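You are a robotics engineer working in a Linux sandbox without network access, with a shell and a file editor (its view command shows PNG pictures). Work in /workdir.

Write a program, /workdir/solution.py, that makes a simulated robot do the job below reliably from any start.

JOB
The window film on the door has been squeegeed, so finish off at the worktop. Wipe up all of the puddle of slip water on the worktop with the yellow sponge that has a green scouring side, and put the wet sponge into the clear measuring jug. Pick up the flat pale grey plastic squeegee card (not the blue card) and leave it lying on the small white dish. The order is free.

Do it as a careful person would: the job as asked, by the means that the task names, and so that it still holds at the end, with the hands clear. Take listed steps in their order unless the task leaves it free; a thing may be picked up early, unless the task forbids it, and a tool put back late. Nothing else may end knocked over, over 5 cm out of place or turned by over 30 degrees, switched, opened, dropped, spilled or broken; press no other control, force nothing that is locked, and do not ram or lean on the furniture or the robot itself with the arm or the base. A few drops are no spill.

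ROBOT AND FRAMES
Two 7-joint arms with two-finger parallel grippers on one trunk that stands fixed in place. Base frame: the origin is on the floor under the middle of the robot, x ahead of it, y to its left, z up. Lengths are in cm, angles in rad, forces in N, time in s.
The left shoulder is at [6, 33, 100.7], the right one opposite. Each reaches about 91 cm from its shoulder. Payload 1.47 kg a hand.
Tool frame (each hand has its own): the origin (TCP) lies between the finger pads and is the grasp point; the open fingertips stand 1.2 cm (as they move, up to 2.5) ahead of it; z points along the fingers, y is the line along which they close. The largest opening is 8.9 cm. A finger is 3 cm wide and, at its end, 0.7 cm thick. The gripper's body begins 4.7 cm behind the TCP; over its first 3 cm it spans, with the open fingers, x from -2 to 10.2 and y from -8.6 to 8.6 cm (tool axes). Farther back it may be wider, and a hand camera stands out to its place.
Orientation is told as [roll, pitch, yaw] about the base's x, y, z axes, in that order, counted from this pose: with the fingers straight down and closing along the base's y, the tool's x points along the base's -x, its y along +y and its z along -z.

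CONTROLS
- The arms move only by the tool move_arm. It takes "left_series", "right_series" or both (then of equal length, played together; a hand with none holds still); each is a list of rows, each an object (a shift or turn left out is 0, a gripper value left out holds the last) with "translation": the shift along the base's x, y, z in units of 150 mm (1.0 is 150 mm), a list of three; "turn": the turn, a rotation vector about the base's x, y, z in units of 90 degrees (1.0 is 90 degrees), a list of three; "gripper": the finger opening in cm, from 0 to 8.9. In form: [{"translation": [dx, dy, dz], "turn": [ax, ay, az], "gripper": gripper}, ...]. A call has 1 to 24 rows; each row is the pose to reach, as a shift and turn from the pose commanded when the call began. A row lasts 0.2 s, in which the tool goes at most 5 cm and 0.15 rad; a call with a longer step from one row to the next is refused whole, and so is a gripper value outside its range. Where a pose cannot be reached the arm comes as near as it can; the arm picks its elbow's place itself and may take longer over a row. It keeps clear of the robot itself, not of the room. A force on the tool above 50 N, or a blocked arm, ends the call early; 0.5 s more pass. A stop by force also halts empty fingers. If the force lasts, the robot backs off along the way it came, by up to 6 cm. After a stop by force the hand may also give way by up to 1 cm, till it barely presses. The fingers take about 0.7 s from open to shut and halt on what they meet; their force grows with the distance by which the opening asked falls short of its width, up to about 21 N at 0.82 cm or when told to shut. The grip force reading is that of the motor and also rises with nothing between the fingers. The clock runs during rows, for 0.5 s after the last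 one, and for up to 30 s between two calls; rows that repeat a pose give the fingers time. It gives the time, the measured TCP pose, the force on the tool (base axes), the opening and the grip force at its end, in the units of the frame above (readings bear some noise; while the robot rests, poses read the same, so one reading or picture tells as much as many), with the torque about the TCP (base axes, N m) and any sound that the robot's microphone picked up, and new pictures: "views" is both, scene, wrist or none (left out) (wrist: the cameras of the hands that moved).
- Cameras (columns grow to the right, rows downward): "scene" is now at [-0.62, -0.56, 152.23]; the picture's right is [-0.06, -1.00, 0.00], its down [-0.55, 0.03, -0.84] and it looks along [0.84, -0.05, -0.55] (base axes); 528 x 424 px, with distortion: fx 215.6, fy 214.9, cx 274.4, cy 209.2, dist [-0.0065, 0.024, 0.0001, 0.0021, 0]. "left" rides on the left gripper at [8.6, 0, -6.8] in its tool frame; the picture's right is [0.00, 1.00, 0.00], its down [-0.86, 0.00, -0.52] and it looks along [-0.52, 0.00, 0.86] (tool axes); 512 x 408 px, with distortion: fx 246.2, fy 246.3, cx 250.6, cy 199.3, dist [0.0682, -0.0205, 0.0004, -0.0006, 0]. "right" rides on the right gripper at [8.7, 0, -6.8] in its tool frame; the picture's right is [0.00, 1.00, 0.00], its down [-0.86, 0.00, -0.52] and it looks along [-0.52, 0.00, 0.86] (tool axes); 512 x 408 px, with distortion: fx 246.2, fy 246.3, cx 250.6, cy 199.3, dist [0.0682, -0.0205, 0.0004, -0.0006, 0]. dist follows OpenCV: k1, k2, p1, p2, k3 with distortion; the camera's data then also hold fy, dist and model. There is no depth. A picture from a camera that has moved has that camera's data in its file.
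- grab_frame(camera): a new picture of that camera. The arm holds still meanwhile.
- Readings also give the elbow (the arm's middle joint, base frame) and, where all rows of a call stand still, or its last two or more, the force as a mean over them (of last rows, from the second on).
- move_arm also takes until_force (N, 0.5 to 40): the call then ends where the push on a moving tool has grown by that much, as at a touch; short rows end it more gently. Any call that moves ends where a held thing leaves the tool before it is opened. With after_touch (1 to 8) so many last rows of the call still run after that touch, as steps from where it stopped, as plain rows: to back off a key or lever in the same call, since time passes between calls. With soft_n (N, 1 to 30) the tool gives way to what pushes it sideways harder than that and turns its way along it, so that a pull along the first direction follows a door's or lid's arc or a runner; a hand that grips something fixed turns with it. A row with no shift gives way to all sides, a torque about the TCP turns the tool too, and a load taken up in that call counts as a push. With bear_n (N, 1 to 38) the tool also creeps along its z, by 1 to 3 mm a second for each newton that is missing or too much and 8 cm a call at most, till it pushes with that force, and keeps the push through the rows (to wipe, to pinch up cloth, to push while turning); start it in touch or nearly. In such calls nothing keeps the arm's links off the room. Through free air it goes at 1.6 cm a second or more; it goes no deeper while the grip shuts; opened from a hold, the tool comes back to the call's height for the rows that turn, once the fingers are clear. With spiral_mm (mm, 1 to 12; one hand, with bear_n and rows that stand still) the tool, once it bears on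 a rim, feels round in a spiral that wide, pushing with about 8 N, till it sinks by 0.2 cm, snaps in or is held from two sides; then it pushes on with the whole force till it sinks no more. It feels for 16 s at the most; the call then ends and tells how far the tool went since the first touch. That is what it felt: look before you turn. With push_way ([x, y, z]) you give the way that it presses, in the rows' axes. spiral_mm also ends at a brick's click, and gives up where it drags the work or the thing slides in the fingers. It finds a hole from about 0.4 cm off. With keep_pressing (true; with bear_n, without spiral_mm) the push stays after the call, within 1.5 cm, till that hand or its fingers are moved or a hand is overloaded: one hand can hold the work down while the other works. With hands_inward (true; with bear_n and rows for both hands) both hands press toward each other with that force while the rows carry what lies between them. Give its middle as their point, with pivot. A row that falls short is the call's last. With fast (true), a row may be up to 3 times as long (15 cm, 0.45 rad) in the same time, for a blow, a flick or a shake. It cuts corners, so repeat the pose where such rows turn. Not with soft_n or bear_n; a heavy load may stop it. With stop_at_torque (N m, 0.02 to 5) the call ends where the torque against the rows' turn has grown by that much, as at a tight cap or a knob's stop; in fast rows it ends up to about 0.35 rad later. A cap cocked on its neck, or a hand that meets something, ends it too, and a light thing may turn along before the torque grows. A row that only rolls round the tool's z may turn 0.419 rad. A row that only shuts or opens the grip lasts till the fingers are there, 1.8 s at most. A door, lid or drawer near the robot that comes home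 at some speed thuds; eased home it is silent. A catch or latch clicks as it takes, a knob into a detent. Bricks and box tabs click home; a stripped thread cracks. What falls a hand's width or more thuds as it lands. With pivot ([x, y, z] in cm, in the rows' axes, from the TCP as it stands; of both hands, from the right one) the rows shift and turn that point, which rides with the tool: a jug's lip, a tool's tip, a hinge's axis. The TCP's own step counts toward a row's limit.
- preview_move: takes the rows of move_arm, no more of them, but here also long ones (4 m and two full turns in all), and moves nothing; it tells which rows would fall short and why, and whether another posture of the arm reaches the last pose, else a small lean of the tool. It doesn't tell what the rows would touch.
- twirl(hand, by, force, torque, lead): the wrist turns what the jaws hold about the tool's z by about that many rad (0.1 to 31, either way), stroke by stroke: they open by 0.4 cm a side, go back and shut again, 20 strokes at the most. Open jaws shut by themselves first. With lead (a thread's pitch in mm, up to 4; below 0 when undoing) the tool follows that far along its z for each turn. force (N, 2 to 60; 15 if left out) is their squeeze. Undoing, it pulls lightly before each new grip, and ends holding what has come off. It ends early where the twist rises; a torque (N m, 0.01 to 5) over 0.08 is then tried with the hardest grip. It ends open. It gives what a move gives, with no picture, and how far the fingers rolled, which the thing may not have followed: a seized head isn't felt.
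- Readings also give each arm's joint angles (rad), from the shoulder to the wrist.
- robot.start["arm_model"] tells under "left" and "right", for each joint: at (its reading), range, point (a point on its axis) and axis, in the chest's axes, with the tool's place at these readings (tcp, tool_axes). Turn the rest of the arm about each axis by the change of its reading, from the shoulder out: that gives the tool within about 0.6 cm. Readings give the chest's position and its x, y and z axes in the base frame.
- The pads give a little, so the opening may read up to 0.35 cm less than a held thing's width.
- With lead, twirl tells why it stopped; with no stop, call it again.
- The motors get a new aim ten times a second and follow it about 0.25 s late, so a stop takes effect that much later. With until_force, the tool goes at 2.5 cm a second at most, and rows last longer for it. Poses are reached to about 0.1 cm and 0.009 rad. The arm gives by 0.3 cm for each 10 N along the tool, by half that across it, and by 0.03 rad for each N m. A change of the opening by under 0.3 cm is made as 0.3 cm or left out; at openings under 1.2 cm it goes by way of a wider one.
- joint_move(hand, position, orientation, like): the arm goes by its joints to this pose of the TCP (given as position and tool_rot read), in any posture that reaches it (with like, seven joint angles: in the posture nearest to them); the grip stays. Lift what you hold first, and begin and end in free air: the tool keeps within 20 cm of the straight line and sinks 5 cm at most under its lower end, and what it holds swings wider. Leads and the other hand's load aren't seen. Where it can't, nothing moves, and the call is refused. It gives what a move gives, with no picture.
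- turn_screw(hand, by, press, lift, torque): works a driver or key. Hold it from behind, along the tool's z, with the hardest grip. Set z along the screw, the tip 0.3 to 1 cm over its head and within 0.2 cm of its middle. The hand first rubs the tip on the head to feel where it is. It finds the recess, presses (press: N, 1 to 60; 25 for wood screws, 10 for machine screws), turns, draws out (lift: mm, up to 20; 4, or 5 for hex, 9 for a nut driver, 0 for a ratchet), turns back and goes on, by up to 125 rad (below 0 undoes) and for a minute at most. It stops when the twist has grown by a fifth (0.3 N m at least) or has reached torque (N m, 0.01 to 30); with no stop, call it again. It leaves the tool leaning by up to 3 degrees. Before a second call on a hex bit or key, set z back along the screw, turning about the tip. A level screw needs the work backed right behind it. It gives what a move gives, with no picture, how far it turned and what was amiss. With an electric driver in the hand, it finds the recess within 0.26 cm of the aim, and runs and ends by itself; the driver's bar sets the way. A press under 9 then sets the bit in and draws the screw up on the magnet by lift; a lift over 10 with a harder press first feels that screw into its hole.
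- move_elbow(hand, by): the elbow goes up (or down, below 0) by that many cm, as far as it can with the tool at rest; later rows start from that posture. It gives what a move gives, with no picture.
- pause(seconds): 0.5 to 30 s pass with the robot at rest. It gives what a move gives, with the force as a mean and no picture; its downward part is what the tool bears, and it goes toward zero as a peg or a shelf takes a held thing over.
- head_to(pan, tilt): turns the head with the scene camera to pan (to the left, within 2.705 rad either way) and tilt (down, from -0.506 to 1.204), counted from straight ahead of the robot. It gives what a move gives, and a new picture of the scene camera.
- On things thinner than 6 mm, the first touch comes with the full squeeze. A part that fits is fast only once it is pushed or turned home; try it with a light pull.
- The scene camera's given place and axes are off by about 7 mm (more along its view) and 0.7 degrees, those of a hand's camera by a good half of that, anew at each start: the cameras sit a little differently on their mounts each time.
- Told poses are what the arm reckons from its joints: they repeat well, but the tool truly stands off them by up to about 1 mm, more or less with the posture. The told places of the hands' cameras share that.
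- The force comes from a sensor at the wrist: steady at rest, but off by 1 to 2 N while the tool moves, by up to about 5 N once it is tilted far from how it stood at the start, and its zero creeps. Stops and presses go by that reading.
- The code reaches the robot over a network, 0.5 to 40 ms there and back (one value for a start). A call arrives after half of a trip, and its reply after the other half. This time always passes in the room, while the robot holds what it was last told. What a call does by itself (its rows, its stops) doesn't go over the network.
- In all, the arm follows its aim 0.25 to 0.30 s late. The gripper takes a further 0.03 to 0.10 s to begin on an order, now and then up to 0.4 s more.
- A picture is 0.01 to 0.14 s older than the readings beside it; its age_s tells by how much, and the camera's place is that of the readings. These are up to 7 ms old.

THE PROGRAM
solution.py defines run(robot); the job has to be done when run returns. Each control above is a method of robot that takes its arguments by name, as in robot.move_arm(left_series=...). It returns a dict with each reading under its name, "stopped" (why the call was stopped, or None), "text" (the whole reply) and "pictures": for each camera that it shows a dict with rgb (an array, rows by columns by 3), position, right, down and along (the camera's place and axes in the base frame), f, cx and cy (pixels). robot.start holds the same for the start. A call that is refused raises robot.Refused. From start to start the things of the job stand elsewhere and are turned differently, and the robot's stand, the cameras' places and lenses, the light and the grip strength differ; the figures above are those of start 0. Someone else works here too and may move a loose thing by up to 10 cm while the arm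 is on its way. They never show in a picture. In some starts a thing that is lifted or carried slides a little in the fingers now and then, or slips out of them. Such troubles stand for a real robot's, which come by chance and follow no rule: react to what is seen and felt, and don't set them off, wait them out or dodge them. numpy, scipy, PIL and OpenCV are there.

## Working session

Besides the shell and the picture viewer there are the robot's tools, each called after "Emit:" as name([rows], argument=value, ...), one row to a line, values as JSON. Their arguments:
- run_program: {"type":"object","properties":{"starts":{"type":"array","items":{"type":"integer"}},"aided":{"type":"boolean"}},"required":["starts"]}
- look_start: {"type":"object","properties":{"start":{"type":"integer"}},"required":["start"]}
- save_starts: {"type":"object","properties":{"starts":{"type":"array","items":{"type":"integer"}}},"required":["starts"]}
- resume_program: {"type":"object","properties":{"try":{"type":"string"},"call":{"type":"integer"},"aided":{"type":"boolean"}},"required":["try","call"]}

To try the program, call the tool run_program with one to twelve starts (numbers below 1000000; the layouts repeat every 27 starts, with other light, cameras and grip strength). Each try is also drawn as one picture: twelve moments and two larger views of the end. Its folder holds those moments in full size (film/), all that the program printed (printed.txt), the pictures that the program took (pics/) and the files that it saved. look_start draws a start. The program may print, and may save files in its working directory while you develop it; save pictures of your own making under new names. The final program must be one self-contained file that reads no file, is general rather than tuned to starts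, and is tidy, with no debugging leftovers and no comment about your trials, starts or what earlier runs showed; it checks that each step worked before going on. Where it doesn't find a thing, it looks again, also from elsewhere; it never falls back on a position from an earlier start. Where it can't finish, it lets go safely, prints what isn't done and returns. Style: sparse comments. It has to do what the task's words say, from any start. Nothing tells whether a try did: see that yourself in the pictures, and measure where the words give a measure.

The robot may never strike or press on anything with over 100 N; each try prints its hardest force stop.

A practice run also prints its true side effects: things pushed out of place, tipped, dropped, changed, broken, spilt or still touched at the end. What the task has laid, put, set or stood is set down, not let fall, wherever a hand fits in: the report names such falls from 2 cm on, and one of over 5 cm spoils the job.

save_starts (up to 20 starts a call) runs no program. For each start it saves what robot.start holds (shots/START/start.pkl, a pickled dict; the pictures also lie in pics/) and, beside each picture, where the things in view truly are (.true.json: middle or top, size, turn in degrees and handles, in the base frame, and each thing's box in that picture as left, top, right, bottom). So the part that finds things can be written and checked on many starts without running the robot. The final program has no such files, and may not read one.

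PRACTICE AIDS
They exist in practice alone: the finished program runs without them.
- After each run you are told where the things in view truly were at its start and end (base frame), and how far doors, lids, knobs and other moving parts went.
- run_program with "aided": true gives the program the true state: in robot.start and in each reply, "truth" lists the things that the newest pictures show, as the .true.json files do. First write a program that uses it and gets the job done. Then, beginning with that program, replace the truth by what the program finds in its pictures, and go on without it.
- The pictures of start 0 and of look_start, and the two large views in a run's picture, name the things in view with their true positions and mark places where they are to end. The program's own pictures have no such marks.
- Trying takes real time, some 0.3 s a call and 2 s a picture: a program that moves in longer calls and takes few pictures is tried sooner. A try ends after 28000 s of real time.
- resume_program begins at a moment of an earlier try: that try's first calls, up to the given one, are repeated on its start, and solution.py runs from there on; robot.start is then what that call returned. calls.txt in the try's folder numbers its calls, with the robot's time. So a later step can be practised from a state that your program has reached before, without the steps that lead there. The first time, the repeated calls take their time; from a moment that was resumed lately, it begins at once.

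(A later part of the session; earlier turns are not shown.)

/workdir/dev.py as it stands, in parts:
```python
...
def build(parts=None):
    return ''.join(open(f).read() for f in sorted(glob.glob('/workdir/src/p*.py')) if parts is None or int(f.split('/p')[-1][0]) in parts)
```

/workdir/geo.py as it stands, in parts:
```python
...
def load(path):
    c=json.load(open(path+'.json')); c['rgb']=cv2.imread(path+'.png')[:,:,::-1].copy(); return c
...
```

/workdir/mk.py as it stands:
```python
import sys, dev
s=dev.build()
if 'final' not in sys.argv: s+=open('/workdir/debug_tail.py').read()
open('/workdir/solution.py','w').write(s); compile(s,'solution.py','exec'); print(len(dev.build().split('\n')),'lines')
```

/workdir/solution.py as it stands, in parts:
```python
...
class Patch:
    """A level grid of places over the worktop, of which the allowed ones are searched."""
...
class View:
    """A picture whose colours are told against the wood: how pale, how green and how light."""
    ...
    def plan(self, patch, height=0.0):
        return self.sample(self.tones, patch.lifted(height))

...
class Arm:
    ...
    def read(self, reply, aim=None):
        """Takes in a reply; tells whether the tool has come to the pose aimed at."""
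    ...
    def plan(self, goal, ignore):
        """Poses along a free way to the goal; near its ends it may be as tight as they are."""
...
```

Emit:
run_program(starts=[27,28,30,33,35,37,40,42,45,47,50,52], aided=true)

```text
start 27: the program ran to its end; ended at 105 s after 45 calls; force stops 0; side effects: none; picture: runs/033_start27/film.png
truly, at the start (base frame, cm): sponge middle [77.9, 16.7, 92.6]; measuring jug middle [72.5, 47.3, 98.2], turned 169.0 degrees; plastic card middle [54.4, -33.2, 91.3], turned 51.0 degrees; key dish middle [70.9, -42.8, 92.2], turned -99.0 degrees; shelf lamp dimmer middle [45.4, 78.9, 115.2], turned to 0.0 degrees (shut 0.0, open 270.0); porch lamp dimmer middle [49.0, 78.9, 115.2], turned to 0.0 degrees (shut 0.0, open 270.0)
truly, at the end (base frame, cm): sponge middle [74.3, 47.1, 96.1]; measuring jug middle [72.5, 47.3, 98.2], turned 169.0 degrees; plastic card middle [54.4, -33.2, 91.3], turned 51.0 degrees; key dish middle [70.9, -42.8, 92.2], turned -99.0 degrees; sprayer trigger middle [85.5, 38.6, 111.5], turned to -0.0 degrees (shut 0.0, open 22.0); spray head middle [88.1, 39.6, 104.2], turned 20.0 degrees
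truly, parts that move: shelf lamp dimmer turns from 0 (shut) to 270 (open) degrees: 0 at the start, 0 to 0 on the way, 0 at the end; porch lamp dimmer turns from 0 (shut) to 270 (open) degrees: 0 at the start, 0 to 0 on the way, 0 at the end; sprayer trigger turns from 0 (shut) to 22 (open) degrees: -0 at the start, -0 to -0 on the way, -0 at the end; glass cleaner trigger turns from 0 (shut) to 20 (open) degrees: -0 at the start, -0 to -0 on the way, -0 at the end; tool drawer slides from 0 (shut) to 420 (open) mm: 0 at the start, 0 to 0 on the way, 0 at the end; tape drawer slides from 0 (shut) to 420 (open) mm: 0 at the start, 0 to 0 on the way, 0 at the end
let go with the middle at [64.3 -4.1 93.9] jug [73.9 47.1]
wiped True
stowed True

start 28: the program ran to its end; ended at 181 s after 78 calls; force stops 0; side effects: none; picture: runs/033_start28/film.png
truly, at the start (base frame, cm): sponge middle [73.9, 13.2, 92.6]; measuring jug middle [67.3, 34.2, 98.2], turned 29.0 degrees; plastic card middle [69.2, -25.1, 91.3], turned 164.0 degrees; key dish middle [61.4, -42.0, 92.2], turned -23.0 degrees
truly, at the end (base frame, cm): sponge middle [65.5, 34.1, 96.1]; measuring jug middle [67.1, 34.3, 98.2], turned 27.0 degrees; plastic card middle [69.2, -25.1, 91.3], turned 164.0 degrees; key dish middle [61.4, -42.0, 92.2], turned -23.0 degrees; sprayer trigger middle [83.5, 43.6, 111.5], turned to -0.0 degrees (shut 0.0, open 22.0); spray head middle [86.1, 44.6, 104.2], turned 20.0 degrees
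truly, parts that move: sprayer trigger turns from 0 (shut) to 22 (open) degrees: -0 at the start, -0 to -0 on the way, -0 at the end; tool drawer slides from 0 (shut) to 420 (open) mm: 0 at the start, 0 to 0 on the way, 0 at the end; tape drawer slides from 0 (shut) to 420 (open) mm: 0 at the start, 0 to 0 on the way, 0 at the end
let go with the middle at [ 68.1   8.2 103.6] jug [65.9 33.9]
Trying again: the held thing slipped out.
wiped True
stowed True

start 30: the program ran to its end; ended at 128 s after 56 calls; force stops 0; side effects: none; picture: runs/033_start30/film.png
truly, at the start (base frame, cm): sponge middle [65.0, 12.3, 92.6]; measuring jug middle [60.7, 42.7, 98.2], turned -147.0 degrees; plastic card middle [59.0, -13.9, 91.3], turned -76.0 degrees; key dish middle [60.5, -37.5, 92.2], turned 95.0 degrees
truly, at the end (base frame, cm): sponge middle [61.3, 44.0, 96.1]; measuring jug middle [60.6, 42.8, 98.2], turned -147.0 degrees; plastic card middle [59.2, -14.8, 91.3], turned -82.0 degrees; key dish middle [60.5, -37.5, 92.2], turned 95.0 degrees
truly, parts that move: sprayer trigger turns from 0 (shut) to 22 (open) degrees: -0 at the start, -0 to -0 on the way, -0 at the end; tool drawer slides from 0 (shut) to 420 (open) mm: 0 at the start, 0 to 0 on the way, 0 at the end; tape drawer slides from 0 (shut) to 420 (open) mm: 0 at the start, 0 to 0 on the way, 0 at the end
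let go with the middle at [65.5 -6.  92.4] jug [62.2 43.7]
wiped True
stowed True

start 33: the program ran to its end; ended at 131 s after 57 calls; force stops 0; side effects: none; picture: runs/033_start33/film.png
truly, at the start (base frame, cm): sponge middle [69.6, 9.4, 92.6]; measuring jug middle [81.3, 46.7, 98.2], turned -104.0 degrees; plastic card middle [60.6, -36.9, 91.3], turned 171.0 degrees; key dish middle [68.5, -23.0, 92.2], turned -45.0 degrees
truly, at the end (base frame, cm): sponge middle [81.0, 48.5, 96.1]; measuring jug middle [81.3, 46.7, 98.2], turned -104.0 degrees; plastic card middle [60.6, -36.9, 91.3], turned 171.0 degrees; key dish middle [68.5, -23.0, 92.2], turned -45.0 degrees
truly, parts that move: sprayer trigger turns from 0 (shut) to 22 (open) degrees: -0 at the start, -0 to -0 on the way, -0 at the end; porch lamp dimmer turns from 0 (shut) to 270 (open) degrees: 0 at the start, 0 to 0 on the way, 0 at the end; tool drawer slides from 0 (shut) to 420 (open) mm: 0 at the start, 0 to 0 on the way, 0 at the end; tape drawer slides from 0 (shut) to 420 (open) mm: 0 at the start, 0 to 0 on the way, 0 at the end
let go with the middle at [68.6  9.8 94.6] jug [81.5 48.3]
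wiped True
stowed True

start 35: the program ran to its end; ended at 180 s after 78 calls; force stops 0; side effects: none; picture: runs/033_start35/film.png
truly, at the start (base frame, cm): sponge middle [78.2, 29.2, 92.6]; measuring jug middle [59.7, 39.5, 98.2], turned 46.0 degrees; plastic card middle [54.7, -19.0, 91.3], turned 127.0 degrees; key dish middle [63.5, -45.5, 92.2], turned 60.0 degrees; rear ceiling lamp dimmer middle [41.9, 83.9, 115.2], turned to 189.0 degrees (shut 0.0, open 270.0); shelf lamp dimmer middle [45.4, 83.9, 115.2], turned to 0.0 degrees (shut 0.0, open 270.0); porch lamp dimmer middle [49.0, 83.9, 115.2], turned to 0.0 degrees (shut 0.0, open 270.0)
truly, at the end (base frame, cm): sponge middle [58.2, 38.4, 96.1]; measuring jug middle [59.7, 39.5, 98.2], turned 46.0 degrees; plastic card middle [54.7, -19.0, 91.3], turned 127.0 degrees; key dish middle [63.5, -45.5, 92.2], turned 60.0 degrees
truly, parts that move: rear ceiling lamp dimmer turns from 0 (shut) to 270 (open) degrees: 189 at the start, 189 to 189 on the way, 189 at the end; shelf lamp dimmer turns from 0 (shut) to 270 (open) degrees: 0 at the start, 0 to 0 on the way, 0 at the end; porch lamp dimmer turns from 0 (shut) to 270 (open) degrees: 0 at the start, 0 to 0 on the way, 0 at the end; sprayer trigger turns from 0 (shut) to 22 (open) degrees: -0 at the start, -0 to -0 on the way, -0 at the end; glass cleaner trigger turns from 0 (shut) to 20 (open) degrees: -0 at the start, -0 to -0 on the way, -0 at the end; tool drawer slides from 0 (shut) to 420 (open) mm: 0 at the start, 0 to 0 on the way, 0 at the end; tape drawer slides from 0 (shut) to 420 (open) mm: 0 at the start, 0 to 0 on the way, 0 at the end
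let go with the middle at [ 63.8   8.3 103.6] jug [58.6 38.6]
Trying again: the held thing slipped out.
wiped True
stowed True

start 37: the program ran to its end; ended at 124 s after 58 calls; force stops 0; side effects: none; picture: runs/033_start37/film.png
truly, at the start (base frame, cm): sponge middle [53.6, 5.4, 92.6]; measuring jug middle [59.7, 32.6, 98.2], turned -31.0 degrees; plastic card middle [57.5, -30.4, 91.3], turned -28.0 degrees; key dish middle [61.1, -46.7, 92.2], turned -5.0 degrees
truly, at the end (base frame, cm): sponge middle [58.3, 33.3, 96.1]; measuring jug middle [59.6, 32.6, 98.2], turned -31.0 degrees; plastic card middle [57.5, -30.4, 91.3], turned -28.0 degrees; key dish middle [61.1, -46.7, 92.2], turned -5.0 degrees; sprayer trigger middle [86.2, 43.6, 111.5], turned to -0.0 degrees (shut 0.0, open 22.0)
truly, parts that move: sprayer trigger turns from 0 (shut) to 22 (open) degrees: -0 at the start, -0 to -0 on the way, -0 at the end; tool drawer slides from 0 (shut) to 420 (open) mm: 0 at the start, 0 to 0 on the way, 0 at the end; tape drawer slides from 0 (shut) to 420 (open) mm: 0 at the start, 0 to 0 on the way, 0 at the end
let go with the middle at [64.3  0.9 93.2] jug [58.3 33.5]
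wiped True
stowed True

start 40: the program ran to its end; ended at 155 s after 72 calls; force stops 0; side effects: none; picture: runs/033_start40/film.png
truly, at the start (base frame, cm): sponge middle [66.3, 27.6, 92.6]; measuring jug middle [65.7, 52.4, 98.2], turned 37.0 degrees; plastic card middle [52.7, 7.2, 91.3], turned 32.0 degrees; key dish middle [68.3, -26.1, 92.2], turned 38.0 degrees
truly, at the end (base frame, cm): sponge middle [64.2, 51.9, 96.1]; measuring jug middle [65.7, 52.4, 98.2], turned 37.0 degrees; plastic card middle [51.5, 7.2, 91.3], turned 28.0 degrees; key dish middle [68.3, -26.1, 92.2], turned 38.0 degrees; sprayer trigger middle [82.2, 52.2, 111.5], turned to -0.0 degrees (shut 0.0, open 22.0)
truly, parts that move: sprayer trigger turns from 0 (shut) to 22 (open) degrees: -0 at the start, -0 to -0 on the way, -0 at the end; porch lamp dimmer turns from 0 (shut) to 270 (open) degrees: 0 at the start, 0 to 0 on the way, 0 at the end; tool drawer slides from 0 (shut) to 420 (open) mm: 0 at the start, 0 to 0 on the way, 0 at the end; tape drawer slides from 0 (shut) to 420 (open) mm: 0 at the start, 0 to 0 on the way, 0 at the end; glass cleaner trigger turns from 0 (shut) to 20 (open) degrees: -0 at the start, -0 to -0 on the way, -0 at the end
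let go with the middle at [62.1  7.8 94.8] jug [64.7 51.9]
Trying again: the held thing slipped out.
wiped True
stowed True

start 42: the program ran to its end; ended at 146 s after 63 calls; force stops 0; side effects: none; picture: runs/033_start42/film.png
truly, at the start (base frame, cm): sponge middle [84.7, 27.3, 92.6]; measuring jug middle [66.1, 34.6, 98.2], turned 124.0 degrees; plastic card middle [52.1, -33.9, 91.3], turned 153.0 degrees; key dish middle [70.1, -46.1, 92.2], turned 80.0 degrees; rear ceiling lamp dimmer middle [41.9, 83.9, 115.2], turned to 189.0 degrees (shut 0.0, open 270.0)
truly, at the end (base frame, cm): sponge middle [66.5, 33.9, 96.1]; measuring jug middle [66.1, 34.6, 98.2], turned 124.0 degrees; plastic card middle [52.1, -33.9, 91.3], turned 153.0 degrees; key dish middle [70.1, -46.1, 92.2], turned 80.0 degrees
truly, parts that move: rear ceiling lamp dimmer turns from 0 (shut) to 270 (open) degrees: 189 at the start, 189 to 189 on the way, 189 at the end; sprayer trigger turns from 0 (shut) to 22 (open) degrees: -0 at the start, -0 to -0 on the way, -0 at the end; glass cleaner trigger turns from 0 (shut) to 20 (open) degrees: -0 at the start, -0 to -0 on the way, -0 at the end; tool drawer slides from 0 (shut) to 420 (open) mm: 0 at the start, 0 to 0 on the way, 0 at the end; tape drawer slides from 0 (shut) to 420 (open) mm: 0 at the start, 0 to 0 on the way, 0 at the end
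let go with the middle at [62.6 -2.6 92.5] jug [67.  33.4]
wiped True
stowed True

start 45: the program ran to its end; ended at 150 s after 73 calls; force stops 0; side effects: none; picture: runs/033_start45/film.png
truly, at the start (base frame, cm): sponge middle [55.8, 14.9, 92.6]; measuring jug middle [64.4, 46.6, 98.2], turned -1.0 degrees; plastic card middle [53.0, -29.4, 91.3], turned 88.0 degrees; key dish middle [61.6, -44.6, 92.2], turned 146.0 degrees
truly, at the end (base frame, cm): sponge middle [62.4, 46.9, 96.1]; measuring jug middle [64.3, 46.7, 98.2], turned -1.0 degrees; plastic card middle [53.0, -29.4, 91.3], turned 88.0 degrees; key dish middle [61.6, -44.6, 92.2], turned 146.0 degrees; sprayer trigger middle [82.2, 47.1, 111.5], turned to -0.0 degrees (shut 0.0, open 22.0); spray head middle [84.8, 48.1, 104.2], turned 20.0 degrees
truly, parts that move: sprayer trigger turns from 0 (shut) to 22 (open) degrees: -0 at the start, -0 to -0 on the way, -0 at the end; tool drawer slides from 0 (shut) to 420 (open) mm: 0 at the start, 0 to 0 on the way, 0 at the end; tape drawer slides from 0 (shut) to 420 (open) mm: 0 at the start, 0 to 0 on the way, 0 at the end
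wiped True
let go with the middle at [ 57.9  23.5 115.9] jug [62.9 46.9]
Trying again: the held thing slipped out.
stowed True

start 47: the program ran to its end; ended at 131 s after 58 calls; force stops 0; side effects: none; picture: runs/033_start47/film.png
truly, at the start (base frame, cm): sponge middle [57.3, 17.9, 92.6]; measuring jug middle [67.9, 45.3, 98.2], turned 33.0 degrees; plastic card middle [68.4, -23.6, 91.3], turned -100.0 degrees; key dish middle [66.3, -45.0, 92.2], turned 126.0 degrees
truly, at the end (base frame, cm): sponge middle [66.9, 44.5, 96.1]; measuring jug middle [67.9, 45.3, 98.2], turned 33.0 degrees; plastic card middle [68.4, -23.6, 91.3], turned -100.0 degrees; key dish middle [66.3, -45.0, 92.2], turned 126.0 degrees; sprayer trigger middle [87.2, 42.8, 111.5], turned to -0.0 degrees (shut 0.0, open 22.0)
truly, parts that move: sprayer trigger turns from 0 (shut) to 22 (open) degrees: -0 at the start, -0 to -0 on the way, -0 at the end; porch lamp dimmer turns from 0 (shut) to 270 (open) degrees: 0 at the start, 0 to 0 on the way, 0 at the end; shelf lamp dimmer turns from 0 (shut) to 270 (open) degrees: 0 at the start, 0 to 0 on the way, 0 at the end; rear ceiling lamp dimmer turns from 0 (shut) to 270 (open) degrees: 189 at the start, 189 to 189 on the way, 189 at the end; tool drawer slides from 0 (shut) to 420 (open) mm: 0 at the start, 0 to 0 on the way, 0 at the end; tape drawer slides from 0 (shut) to 420 (open) mm: 0 at the start, 0 to 0 on the way, 0 at the end
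let go with the middle at [69.2 -3.8 93.7] jug [66.7 44.6]
wiped True
stowed True

start 50: the program ran to its end; ended at 200 s after 85 calls; force stops 0; side effects: none; picture: runs/033_start50/film.png
truly, at the start (base frame, cm): sponge middle [69.1, 16.6, 92.6]; measuring jug middle [57.3, 38.1, 98.2], turned -135.0 degrees; plastic card middle [53.7, -24.0, 91.3], turned 68.0 degrees; key dish middle [68.8, -35.3, 92.2], turned -175.0 degrees
truly, at the end (base frame, cm): sponge middle [57.9, 39.4, 96.1]; measuring jug middle [57.3, 38.1, 98.2], turned -135.0 degrees; plastic card middle [53.7, -24.0, 91.3], turned 68.0 degrees; key dish middle [68.8, -35.3, 92.2], turned -175.0 degrees; sprayer trigger middle [86.1, 43.6, 111.5], turned to -0.0 degrees (shut 0.0, open 22.0)
truly, parts that move: sprayer trigger turns from 0 (shut) to 22 (open) degrees: -0 at the start, -0 to -0 on the way, -0 at the end; tool drawer slides from 0 (shut) to 420 (open) mm: 0 at the start, 0 to 0 on the way, 0 at the end; tape drawer slides from 0 (shut) to 420 (open) mm: 0 at the start, 0 to 0 on the way, 0 at the end
let go with the middle at [ 63.7   8.3 103.6] jug [58.4 39.3]
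Trying again: the held thing slipped out.
wiped True
stowed True

start 52: the program ran to its end; ended at 186 s after 81 calls; force stops 0; side effects: none; picture: runs/033_start52/film.png
truly, at the start (base frame, cm): sponge middle [71.5, 23.4, 92.6]; measuring jug middle [70.2, 45.1, 98.2], turned 29.0 degrees; plastic card middle [68.3, -25.5, 91.3], turned 179.0 degrees; key dish middle [60.4, -43.3, 92.2], turned -109.0 degrees
truly, at the end (base frame, cm): sponge middle [68.4, 44.6, 96.1]; measuring jug middle [70.1, 45.1, 98.2], turned 28.0 degrees; plastic card middle [68.3, -25.5, 91.3], turned 179.0 degrees; key dish middle [60.4, -43.3, 92.2], turned -109.0 degrees; sprayer trigger middle [88.7, 38.6, 111.5], turned to -0.0 degrees (shut 0.0, open 22.0)
truly, parts that move: sprayer trigger turns from 0 (shut) to 22 (open) degrees: -0 at the start, -0 to -0 on the way, -0 at the end; tool drawer slides from 0 (shut) to 420 (open) mm: 0 at the start, 0 to 0 on the way, 0 at the end; tape drawer slides from 0 (shut) to 420 (open) mm: 0 at the start, 0 to 0 on the way, 0 at the end
let go with the middle at [ 63.4   7.8 108.9] jug [68.8 44.5]
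Trying again: the held thing slipped out.
wiped True
stowed True
```

```bash
cd /workdir && python3 mk.py final && rm -rf src_v5 && cp -r src src_v5 && awk 'length>120{print FNR": "length}' solution.py; python3 - <<'E'
import ast,re,collections
s=open('/workdir/solution.py').read(); t=ast.parse(s)
names=collections.Counter(re.findall(r'[A-Za-z_]\w*',s))
for n in ast.walk(t):
    if isinstance(n,(ast.FunctionDef,ast.ClassDef)) and names[n.name]<2: print('unused def',n.name)
    if isinstance(n,ast.Name) and isinstance(n.ctx,ast.Store) and names[n.id]<2: print('unused name',n.id)
    if isinstance(n,ast.Attribute) and isinstance(n.ctx,ast.Store) and names[n.attr]<2: print('unused attr',n.attr)
    if isinstance(n,ast.alias) and names[(n.asname or n.name).split('.')[0]]<2: print('unused import',n.name)
for f in ast.walk(t):
    if isinstance(f,ast.FunctionDef):
        st={n.id for n in ast.walk(f) if isinstance(n,ast.Name) and isinstance(n.ctx,ast.Store)}|{a.arg for a in f.args.args}
        ld={n.id for n in ast.walk(f) if isinstance(n,ast.Name) and isinstance(n.ctx,ast.Load)}
        u=st-ld-{'_','self','cls'}
        if u: print(f.name,u)
E
grep -n "truth\|open(\|print(\|#" solution.py; grep -n "corners = \[corner" -A2 solution.py; cat wiped.py
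```

```text
1209 lines
unused def run
carve {'solid'}
25:# The wiping hand lies back and points off to the left, since a straight wrist would flip over.
743:    # Finding and handling things
826:    # The card
952:    # The sponge
1024:    # The puddle
1095:    # The jug
1152:    # The whole job
1180:                print(f"Trying again: {trouble}.")
1208:    print(f"Not done: {'; '.join(undone)}." if undone else "Done.")
1055:            corners = [corner for x in (near, far) for corner in ((x, left), (x, right), (0, right), (0, left))]
1056-            poses = [self.wiping_pose(centre + frame @ [*corner, 0], yaw) for corner in corners]
1057-            free = arm.clearance([raised(pose, 0.5) for pose in poses], gap, arm.spheres(), 0.0)
import sys,glob,re,os,cv2,numpy as np,geo,dev
S={}; exec(dev.build(),S); globals().update({k:v for k,v in S.items() if not k.startswith('__')})
# before / after maps of the paleness round the puddle; works from the pictures alone
tiles=[]
patch=Patch((52,-17),(82,13),0.17)
for d in sorted(glob.glob(f'runs/{sys.argv[1]}_start*'),key=lambda s:int(s.split('start')[1])):
    R=[f[:-4] for f in sorted(glob.glob(d+'/pics/*_right.png'))]
    low=[f for f in R if 119<geo.load(f)['position'][2]<124 and abs(geo.load(f)['position'][1]+18)<9]
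    row=[]
    for f in (R[1],low[-1] if low else R[-1]):
        p=View(geo.load(f)).plan(patch)[...,0]; p=np.nan_to_num(p-np.nanmedian(p),nan=-1)
        row.append(np.clip(p*400+100,0,255).astype(np.uint8)[::-1,::-1])
    t=cv2.cvtColor(np.hstack(row),cv2.COLOR_GRAY2BGR); cv2.putText(t,d.split('start')[1],(3,14),0,0.5,(0,255,255),1); tiles.append(np.pad(t,((2,2),(3,3),(0,0))))
while len(tiles)%4: tiles.append(tiles[0]*0)
cv2.imwrite('view/a.png',np.vstack([np.hstack(tiles[i:i+4]) for i in range(0,len(tiles),4)]))
```

Emit:
run_program(starts=[94,95,96,97,98,99,100,101,102,103,104,105], aided=false)

```text
start 94: the program ran to its end; ended at 145 s after 65 calls; force stops 0; side effects: none; picture: runs/034_start94/film.png
truly, at the start (base frame, cm): sponge middle [66.3, 27.6, 92.6]; measuring jug middle [65.7, 52.4, 98.2], turned 37.0 degrees; plastic card middle [52.7, 7.2, 91.3], turned 32.0 degrees; key dish middle [68.3, -26.1, 92.2], turned 38.0 degrees
truly, at the end (base frame, cm): sponge middle [63.9, 51.3, 96.1]; measuring jug middle [65.7, 52.4, 98.2], turned 37.0 degrees; plastic card middle [68.1, -26.0, 93.7], turned 32.0 degrees; key dish middle [68.3, -26.1, 92.2], turned 38.0 degrees; sprayer trigger middle [82.2, 52.2, 111.5], turned to -0.0 degrees (shut 0.0, open 22.0)
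truly, parts that move: sprayer trigger turns from 0 (shut) to 22 (open) degrees: -0 at the start, -0 to -0 on the way, -0 at the end; tool drawer slides from 0 (shut) to 420 (open) mm: 0 at the start, 0 to 0 on the way, 0 at the end; tape drawer slides from 0 (shut) to 420 (open) mm: 0 at the start, 0 to 0 on the way, 0 at the end; porch lamp dimmer turns from 0 (shut) to 270 (open) degrees: 0 at the start, 0 to 0 on the way, 0 at the end; shelf lamp dimmer turns from 0 (shut) to 270 (open) degrees: 0 at the start, 0 to 0 on the way, 0 at the end; glass cleaner trigger turns from 0 (shut) to 20 (open) degrees: -0 at the start, -0 to -0 on the way, -0 at the end
Done.

start 95: the program ran to its end; ended at 165 s after 78 calls; force stops 0; side effects: none; picture: runs/034_start95/film.png
truly, at the start (base frame, cm): sponge middle [54.9, 14.0, 92.6]; measuring jug middle [55.0, 32.5, 98.2], turned -75.0 degrees; plastic card middle [59.7, -20.9, 91.3], turned -55.0 degrees; key dish middle [62.1, -40.1, 92.2], turned 170.0 degrees
truly, at the end (base frame, cm): sponge middle [54.3, 33.9, 96.1]; measuring jug middle [55.0, 32.5, 98.2], turned -75.0 degrees; plastic card middle [62.2, -39.8, 93.7], turned -54.0 degrees; key dish middle [62.1, -40.1, 92.2], turned 170.0 degrees; sprayer trigger middle [79.6, 38.6, 111.5], turned to -0.0 degrees (shut 0.0, open 22.0); spray head middle [82.2, 39.6, 104.2], turned 20.0 degrees
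truly, parts that move: sprayer trigger turns from 0 (shut) to 22 (open) degrees: -0 at the start, -0 to -0 on the way, -0 at the end; tool drawer slides from 0 (shut) to 420 (open) mm: 0 at the start, 0 to 0 on the way, 0 at the end; tape drawer slides from 0 (shut) to 420 (open) mm: 0 at the start, 0 to 0 on the way, 0 at the end
Done.

start 96: the program ran to its end; ended at 201 s after 94 calls; force stops 0; side effects: none; picture: runs/034_start96/film.png
truly, at the start (base frame, cm): sponge middle [84.7, 27.3, 92.6]; measuring jug middle [66.1, 34.6, 98.2], turned 124.0 degrees; plastic card middle [52.1, -33.9, 91.3], turned 153.0 degrees; key dish middle [70.1, -46.1, 92.2], turned 80.0 degrees
truly, at the end (base frame, cm): sponge middle [66.3, 34.2, 96.1]; measuring jug middle [66.1, 34.7, 98.2], turned 125.0 degrees; plastic card middle [69.8, -46.2, 93.7], turned 154.0 degrees; key dish middle [70.1, -46.1, 92.2], turned 80.0 degrees
truly, parts that move: tool drawer slides from 0 (shut) to 420 (open) mm: 0 at the start, 0 to 0 on the way, 0 at the end; sprayer trigger turns from 0 (shut) to 22 (open) degrees: -0 at the start, -0 to -0 on the way, -0 at the end; glass cleaner trigger turns from 0 (shut) to 20 (open) degrees: -0 at the start, -0 to -0 on the way, -0 at the end; tape drawer slides from 0 (shut) to 420 (open) mm: 0 at the start, 0 to 0 on the way, 0 at the end
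Trying again: the held thing slipped out.
Done.

start 97: the program ran to its end; ended at 168 s after 79 calls; force stops 0; side effects: none; picture: runs/034_start97/film.png
truly, at the start (base frame, cm): sponge middle [58.6, 31.4, 92.6]; measuring jug middle [72.5, 51.5, 98.2], turned -47.0 degrees; plastic card middle [57.5, -16.3, 91.3], turned 46.0 degrees; key dish middle [56.0, -34.4, 92.2], turned 160.0 degrees
truly, at the end (base frame, cm): sponge middle [71.1, 52.8, 96.1]; measuring jug middle [72.5, 51.5, 98.2], turned -47.0 degrees; plastic card middle [55.7, -34.3, 93.7], turned 47.0 degrees; key dish middle [56.0, -34.4, 92.2], turned 160.0 degrees
truly, parts that move: tool drawer slides from 0 (shut) to 420 (open) mm: 0 at the start, 0 to 0 on the way, 0 at the end; tape drawer slides from 0 (shut) to 420 (open) mm: 0 at the start, 0 to 0 on the way, 0 at the end; sprayer trigger turns from 0 (shut) to 22 (open) degrees: -0 at the start, -0 to -0 on the way, -0 at the end
Done.

start 98: the program ran to its end; ended at 175 s after 79 calls; force stops 0; side effects: none; picture: runs/034_start98/film.png
truly, at the start (base frame, cm): sponge middle [58.6, 23.9, 92.6]; measuring jug middle [77.3, 23.8, 98.2], turned 146.0 degrees; plastic card middle [66.2, -20.9, 91.3], turned -127.0 degrees; key dish middle [57.7, -40.0, 92.2], turned 84.0 degrees
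truly, at the end (base frame, cm): sponge middle [78.3, 23.6, 96.1]; measuring jug middle [77.3, 23.9, 98.2], turned 146.0 degrees; plastic card middle [57.9, -40.3, 93.7], turned -128.0 degrees; key dish middle [57.7, -40.0, 92.2], turned 84.0 degrees; sprayer trigger middle [87.2, 46.7, 111.5], turned to -0.0 degrees (shut 0.0, open 22.0)
truly, parts that move: sprayer trigger turns from 0 (shut) to 22 (open) degrees: -0 at the start, -0 to -0 on the way, -0 at the end; tool drawer slides from 0 (shut) to 420 (open) mm: 0 at the start, 0 to 0 on the way, 0 at the end; tape drawer slides from 0 (shut) to 420 (open) mm: 0 at the start, 0 to 0 on the way, 0 at the end
Done.

start 99: the program ran to its end; ended at 142 s after 67 calls; force stops 0; side effects: none; picture: runs/034_start99/film.png
truly, at the start (base frame, cm): sponge middle [55.8, 14.9, 92.6]; measuring jug middle [64.4, 46.6, 98.2], turned -1.0 degrees; plastic card middle [53.0, -29.4, 91.3], turned 88.0 degrees; key dish middle [61.6, -44.6, 92.2], turned 146.0 degrees
truly, at the end (base frame, cm): sponge middle [62.4, 47.2, 96.1]; measuring jug middle [64.1, 46.8, 98.2], turned -4.0 degrees; plastic card middle [62.2, -44.8, 93.7], turned 87.0 degrees; key dish middle [61.6, -44.6, 92.2], turned 146.0 degrees; sprayer trigger middle [82.2, 47.1, 111.5], turned to -0.0 degrees (shut 0.0, open 22.0); spray head middle [84.8, 48.1, 104.2], turned 20.0 degrees
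truly, parts that move: sprayer trigger turns from 0 (shut) to 22 (open) degrees: -0 at the start, -0 to -0 on the way, -0 at the end; tool drawer slides from 0 (shut) to 420 (open) mm: 0 at the start, 0 to 0 on the way, 0 at the end; tape drawer slides from 0 (shut) to 420 (open) mm: 0 at the start, 0 to 0 on the way, 0 at the end
Done.

start 100: the program ran to its end; ended at 165 s after 78 calls; force stops 0; side effects: none; picture: runs/034_start100/film.png
truly, at the start (base frame, cm): sponge middle [69.6, 14.4, 92.6]; measuring jug middle [58.4, 41.9, 98.2], turned -163.0 degrees; plastic card middle [57.3, -24.9, 91.3], turned -146.0 degrees; key dish middle [66.8, -41.6, 92.2], turned -44.0 degrees
truly, at the end (base frame, cm): sponge middle [59.5, 42.7, 96.1]; measuring jug middle [58.4, 41.9, 98.2], turned -164.0 degrees; plastic card middle [66.7, -41.8, 93.7], turned -146.0 degrees; key dish middle [66.8, -41.6, 92.2], turned -44.0 degrees; sprayer trigger middle [78.5, 43.6, 111.5], turned to -0.0 degrees (shut 0.0, open 22.0); spray head middle [81.1, 44.6, 104.2], turned 20.0 degrees
truly, parts that move: sprayer trigger turns from 0 (shut) to 22 (open) degrees: -0 at the start, -0 to -0 on the way, -0 at the end; tool drawer slides from 0 (shut) to 420 (open) mm: 0 at the start, 0 to 0 on the way, 0 at the end; tape drawer slides from 0 (shut) to 420 (open) mm: 0 at the start, 0 to 0 on the way, 0 at the end; porch lamp dimmer turns from 0 (shut) to 270 (open) degrees: 0 at the start, 0 to 0 on the way, 0 at the end
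Done.

start 101: the program ran to its end; ended at 165 s after 78 calls; force stops 0; side effects: none; picture: runs/034_start101/film.png
truly, at the start (base frame, cm): sponge middle [57.3, 17.9, 92.6]; measuring jug middle [67.9, 45.3, 98.2], turned 33.0 degrees; plastic card middle [68.4, -23.6, 91.3], turned -100.0 degrees; key dish middle [66.3, -45.0, 92.2], turned 126.0 degrees
truly, at the end (base frame, cm): sponge middle [66.2, 44.8, 96.1]; measuring jug middle [67.9, 45.3, 98.2], turned 33.0 degrees; plastic card middle [66.5, -45.2, 93.7], turned -99.0 degrees; key dish middle [66.3, -45.0, 92.2], turned 126.0 degrees
truly, parts that move: sprayer trigger turns from 0 (shut) to 22 (open) degrees: -0 at the start, -0 to -0 on the way, -0 at the end; tool drawer slides from 0 (shut) to 420 (open) mm: 0 at the start, 0 to 0 on the way, 0 at the end; tape drawer slides from 0 (shut) to 420 (open) mm: 0 at the start, 0 to 0 on the way, 0 at the end
Done.

start 102: the program ran to its end; ended at 163 s after 79 calls; force stops 0; side effects: none; picture: runs/034_start102/film.png
truly, at the start (base frame, cm): sponge middle [63.6, 13.1, 92.6]; measuring jug middle [76.2, 29.6, 98.2], turned -62.0 degrees; plastic card middle [65.3, -43.0, 91.3], turned -144.0 degrees; key dish middle [65.7, -19.2, 92.2], turned -119.0 degrees
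truly, at the end (base frame, cm): sponge middle [75.2, 31.3, 96.1]; measuring jug middle [76.2, 29.6, 98.2], turned -61.0 degrees; plastic card middle [65.6, -19.5, 93.7], turned 180.0 degrees; key dish middle [65.7, -19.2, 92.2], turned -119.0 degrees
truly, parts that move: tool drawer slides from 0 (shut) to 420 (open) mm: 0 at the start, 0 to 0 on the way, 0 at the end; tape drawer slides from 0 (shut) to 420 (open) mm: 0 at the start, 0 to 0 on the way, 0 at the end; sprayer trigger turns from 0 (shut) to 22 (open) degrees: -0 at the start, -0 to -0 on the way, -0 at the end; glass cleaner trigger turns from 0 (shut) to 20 (open) degrees: -0 at the start, -0 to -0 on the way, -0 at the end
Trying again: the held thing slipped out.
Done.

start 103: the program ran to its end; ended at 167 s after 80 calls; force stops 0; side effects: none; picture: runs/034_start103/film.png
truly, at the start (base frame, cm): sponge middle [53.4, 14.2, 92.6]; measuring jug middle [68.4, 40.3, 98.2], turned -55.0 degrees; plastic card middle [54.1, -33.8, 91.3], turned 27.0 degrees; key dish middle [56.4, -12.9, 92.2], turned 92.0 degrees
truly, at the end (base frame, cm): sponge middle [67.0, 41.5, 96.1]; measuring jug middle [68.4, 40.3, 98.2], turned -55.0 degrees; plastic card middle [56.1, -12.7, 93.7], turned 27.0 degrees; key dish middle [56.4, -12.9, 92.2], turned 92.0 degrees; sprayer trigger middle [82.2, 52.8, 111.5], turned to -0.0 degrees (shut 0.0, open 22.0)
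truly, parts that move: sprayer trigger turns from 0 (shut) to 22 (open) degrees: -0 at the start, -0 to -0 on the way, -0 at the end; tool drawer slides from 0 (shut) to 420 (open) mm: 0 at the start, 0 to 0 on the way, 0 at the end; tape drawer slides from 0 (shut) to 420 (open) mm: 0 at the start, 0 to 0 on the way, 0 at the end
Done.

start 104: the program ran to its end; ended at 167 s after 78 calls; force stops 0; side effects: none; picture: runs/034_start104/film.png
truly, at the start (base frame, cm): sponge middle [69.1, 16.6, 92.6]; measuring jug middle [57.3, 38.1, 98.2], turned -135.0 degrees; plastic card middle [53.7, -24.0, 91.3], turned 68.0 degrees; key dish middle [68.8, -35.3, 92.2], turned -175.0 degrees
truly, at the end (base frame, cm): sponge middle [58.0, 39.6, 96.1]; measuring jug middle [57.3, 38.1, 98.2], turned -135.0 degrees; plastic card middle [68.5, -35.2, 93.7], turned 69.0 degrees; key dish middle [68.8, -35.3, 92.2], turned -175.0 degrees; sprayer trigger middle [86.1, 43.6, 111.5], turned to -0.0 degrees (shut 0.0, open 22.0)
truly, parts that move: sprayer trigger turns from 0 (shut) to 22 (open) degrees: -0 at the start, -0 to -0 on the way, -0 at the end; tool drawer slides from 0 (shut) to 420 (open) mm: 0 at the start, 0 to 0 on the way, 0 at the end; tape drawer slides from 0 (shut) to 420 (open) mm: 0 at the start, 0 to 0 on the way, 0 at the end
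Done.

start 105: the program ran to its end; ended at 165 s after 79 calls; force stops 0; side effects: none; picture: runs/034_start105/film.png
truly, at the start (base frame, cm): sponge middle [57.3, 15.6, 92.6]; measuring jug middle [80.5, 22.5, 98.2], turned 122.0 degrees; plastic card middle [54.9, -21.6, 91.3], turned -37.0 degrees; key dish middle [66.1, -41.9, 92.2], turned 173.0 degrees
truly, at the end (base frame, cm): sponge middle [81.0, 21.4, 96.1]; measuring jug middle [80.5, 22.5, 98.2], turned 122.0 degrees; plastic card middle [66.0, -41.5, 93.7], turned -37.0 degrees; key dish middle [66.1, -41.9, 92.2], turned 173.0 degrees; sprayer trigger middle [79.0, 43.6, 111.5], turned to -0.0 degrees (shut 0.0, open 22.0); spray head middle [81.6, 44.6, 104.2], turned 20.0 degrees
truly, parts that move: sprayer trigger turns from 0 (shut) to 22 (open) degrees: -0 at the start, -0 to -0 on the way, -0 at the end; tool drawer slides from 0 (shut) to 420 (open) mm: 0 at the start, 0 to 0 on the way, 0 at the end; tape drawer slides from 0 (shut) to 420 (open) mm: 0 at the start, 0 to 0 on the way, 0 at the end
Done.
```

```bash
cd /workdir && python3 wiped.py 034 && ls runs/034_start96 && for s in 96 102; do echo "== $s"; cat runs/034_start$s/printed.txt; cut -c1-190 runs/034_start$s/calls.txt | head -34; done
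```

```text
calls.txt
film
film.png
pics
printed.txt
solution.py
== 96
Trying again: the held thing slipped out.
Done.
1 3.4 s joint_move
2 3.5 s grab_frame
3 7.2 s joint_move
4 7.2 s grab_frame
5 11.8 s move_arm
6 11.8 s grab_frame
7 15.9 s move_arm
8 16.0 s grab_frame
9 17.6 s move_arm
10 19.2 s move_arm
11 21.3 s move_arm
12 25.4 s move_arm
13 27.1 s move_arm
14 29.3 s move_arm
15 30.7 s move_arm
16 32.0 s move_arm
17 33.8 s move_arm
18 36.4 s move_arm
19 36.5 s grab_frame
20 40.5 s move_arm
21 40.5 s grab_frame
22 42.1 s move_arm
23 43.7 s move_arm
24 45.9 s move_arm
25 49.8 s move_arm
26 51.1 s move_arm
27 53.3 s move_arm
28 55.9 s move_arm
29 56.0 s grab_frame
30 57.0 s move_arm
31 60.0 s move_arm
32 61.3 s move_arm
33 63.1 s move_arm
34 64.9 s move_arm
== 102
Trying again: the held thing slipped out.
Done.
1 3.4 s joint_move
2 3.5 s grab_frame
3 7.1 s joint_move
4 7.1 s grab_frame
5 11.9 s move_arm
6 11.9 s grab_frame
7 16.2 s move_arm
8 16.2 s grab_frame
9 17.8 s move_arm
10 19.4 s move_arm
11 21.5 s move_arm
12 25.1 s move_arm
13 26.4 s move_arm
14 28.5 s move_arm
15 30.8 s move_arm
16 32.1 s move_arm
17 33.4 s move_arm
18 35.2 s move_arm
19 37.7 s move_arm
20 37.8 s grab_frame
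21 42.1 s move_arm
22 42.1 s grab_frame
23 43.6 s move_arm
24 45.1 s move_arm
25 47.2 s move_arm
26 50.4 s move_arm
27 51.9 s move_arm
28 54.0 s move_arm
29 55.8 s move_arm
30 55.8 s grab_frame
31 56.8 s move_arm
32 59.1 s move_arm
33 60.4 s move_arm
34 62.1 s move_arm
```

View /workdir/view/a.png

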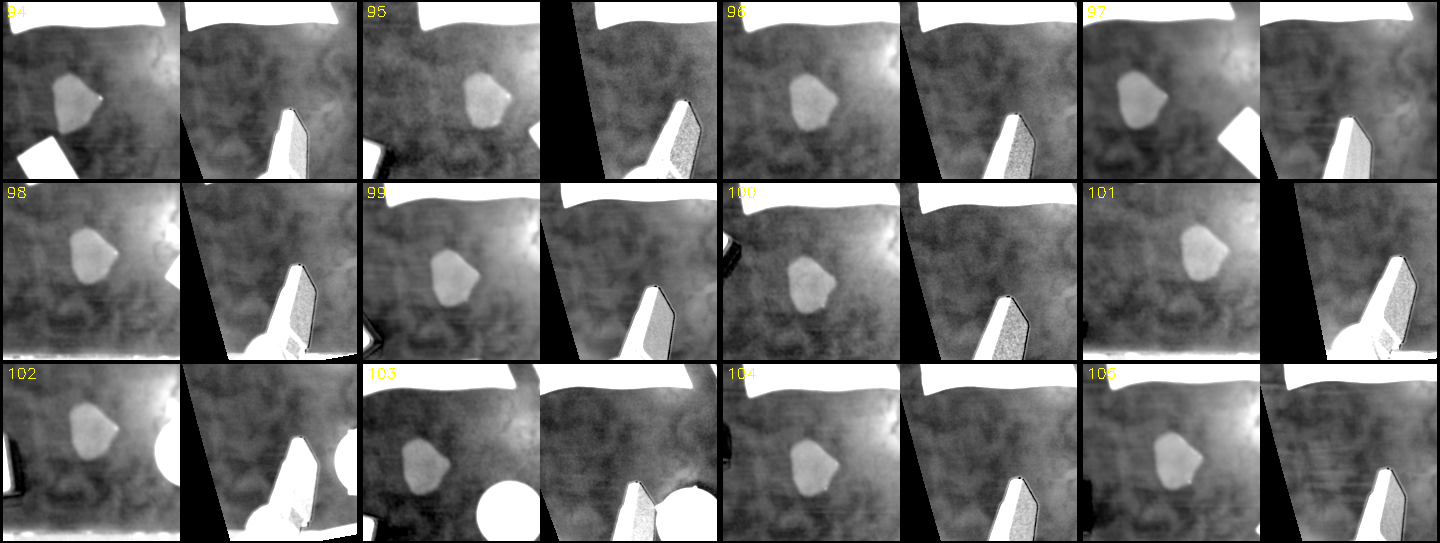

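View /workdir/runs/034_start96/film.png

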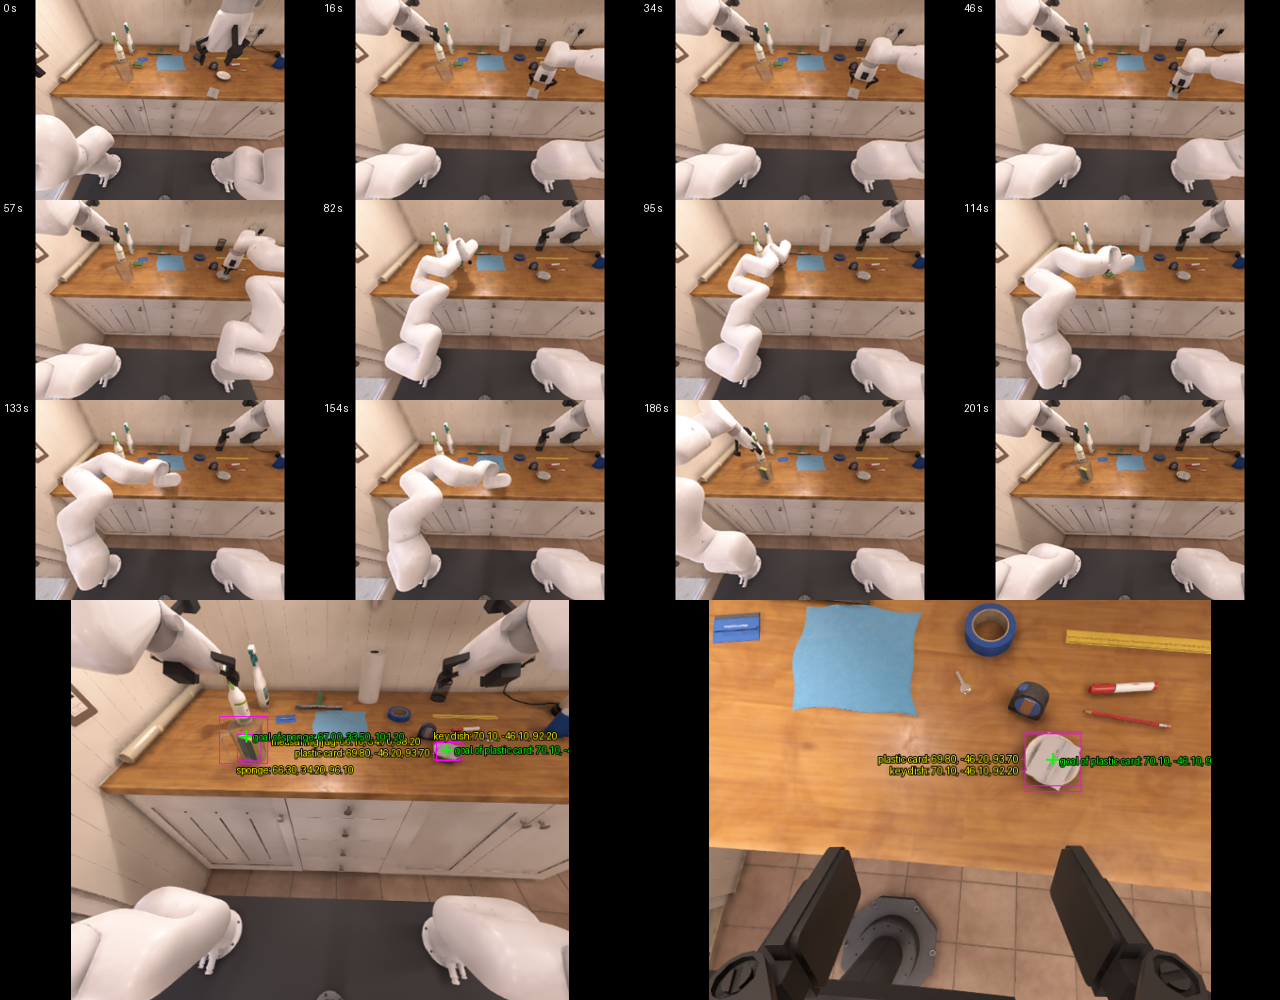

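```bash
cd /workdir && cmp solution.py runs/034_start96/solution.py && echo same file && python3 - <<'E'
import glob,cv2,numpy as np,geo,dev
S={}; exec(dev.build(),S); View,Patch=S['View'],S['Patch']
patch=Patch((52,-17),(82,13),0.17); tiles=[]
for d in sorted(glob.glob('runs/034_start*'),key=lambda s:int(s.split('start')[1])):
    R=[f[:-4] for f in sorted(glob.glob(d+'/pics/*_right.png'))]
    st=[f for f in R if np.linalg.norm(np.array(geo.load(f)['position'])-geo.load(R[1])['position'])<1]
    row=[]
    for f in (st[0],st[-1]):
        p=View(geo.load(f)).plan(patch)[...,0]; p=np.nan_to_num(p-np.nanmedian(p),nan=-1)
        row.append(np.clip(p*400+100,0,255).astype(np.uint8)[::-1,::-1])
    t=cv2.cvtColor(np.hstack(row),cv2.COLOR_GRAY2BGR); cv2.putText(t,d.split('start')[1],(3,14),0,0.5,(0,255,255),1); tiles.append(np.pad(t,((2,2),(3,3),(0,0))))
cv2.imwrite('view/b.png',np.vstack([np.hstack(tiles[i:i+4]) for i in range(0,12,4)]))
rows=[]
for s in (96,102):
    R=sorted(glob.glob(f'runs/034_start{s}/pics/*_right.png')); print(s,[r.split('/')[-1] for r in R])
    ims=[]
    for f in (R[2],R[4],R[6],R[-1]):
        im=cv2.resize(cv2.imread(f),(384,306)); cv2.putText(im,f'{s} {f.split("/")[-1]}',(3,14),0,0.5,(0,255,255),1); ims.append(im)
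    rows.append(np.hstack(ims))
cv2.imwrite('view/c.png',np.vstack(rows))
E
```

```text
same file
96 ['000_right.png', '005_right.png', '007_right.png', '010_right.png', '024_right.png', '027_right.png', '037_right.png', '046_right.png', '096_right.png', '099_right.png', '118_right.png']
102 ['000_right.png', '005_right.png', '007_right.png', '010_right.png', '025_right.png', '028_right.png', '038_right.png', '047_right.png', '078_right.png', '081_right.png', '100_right.png']
```

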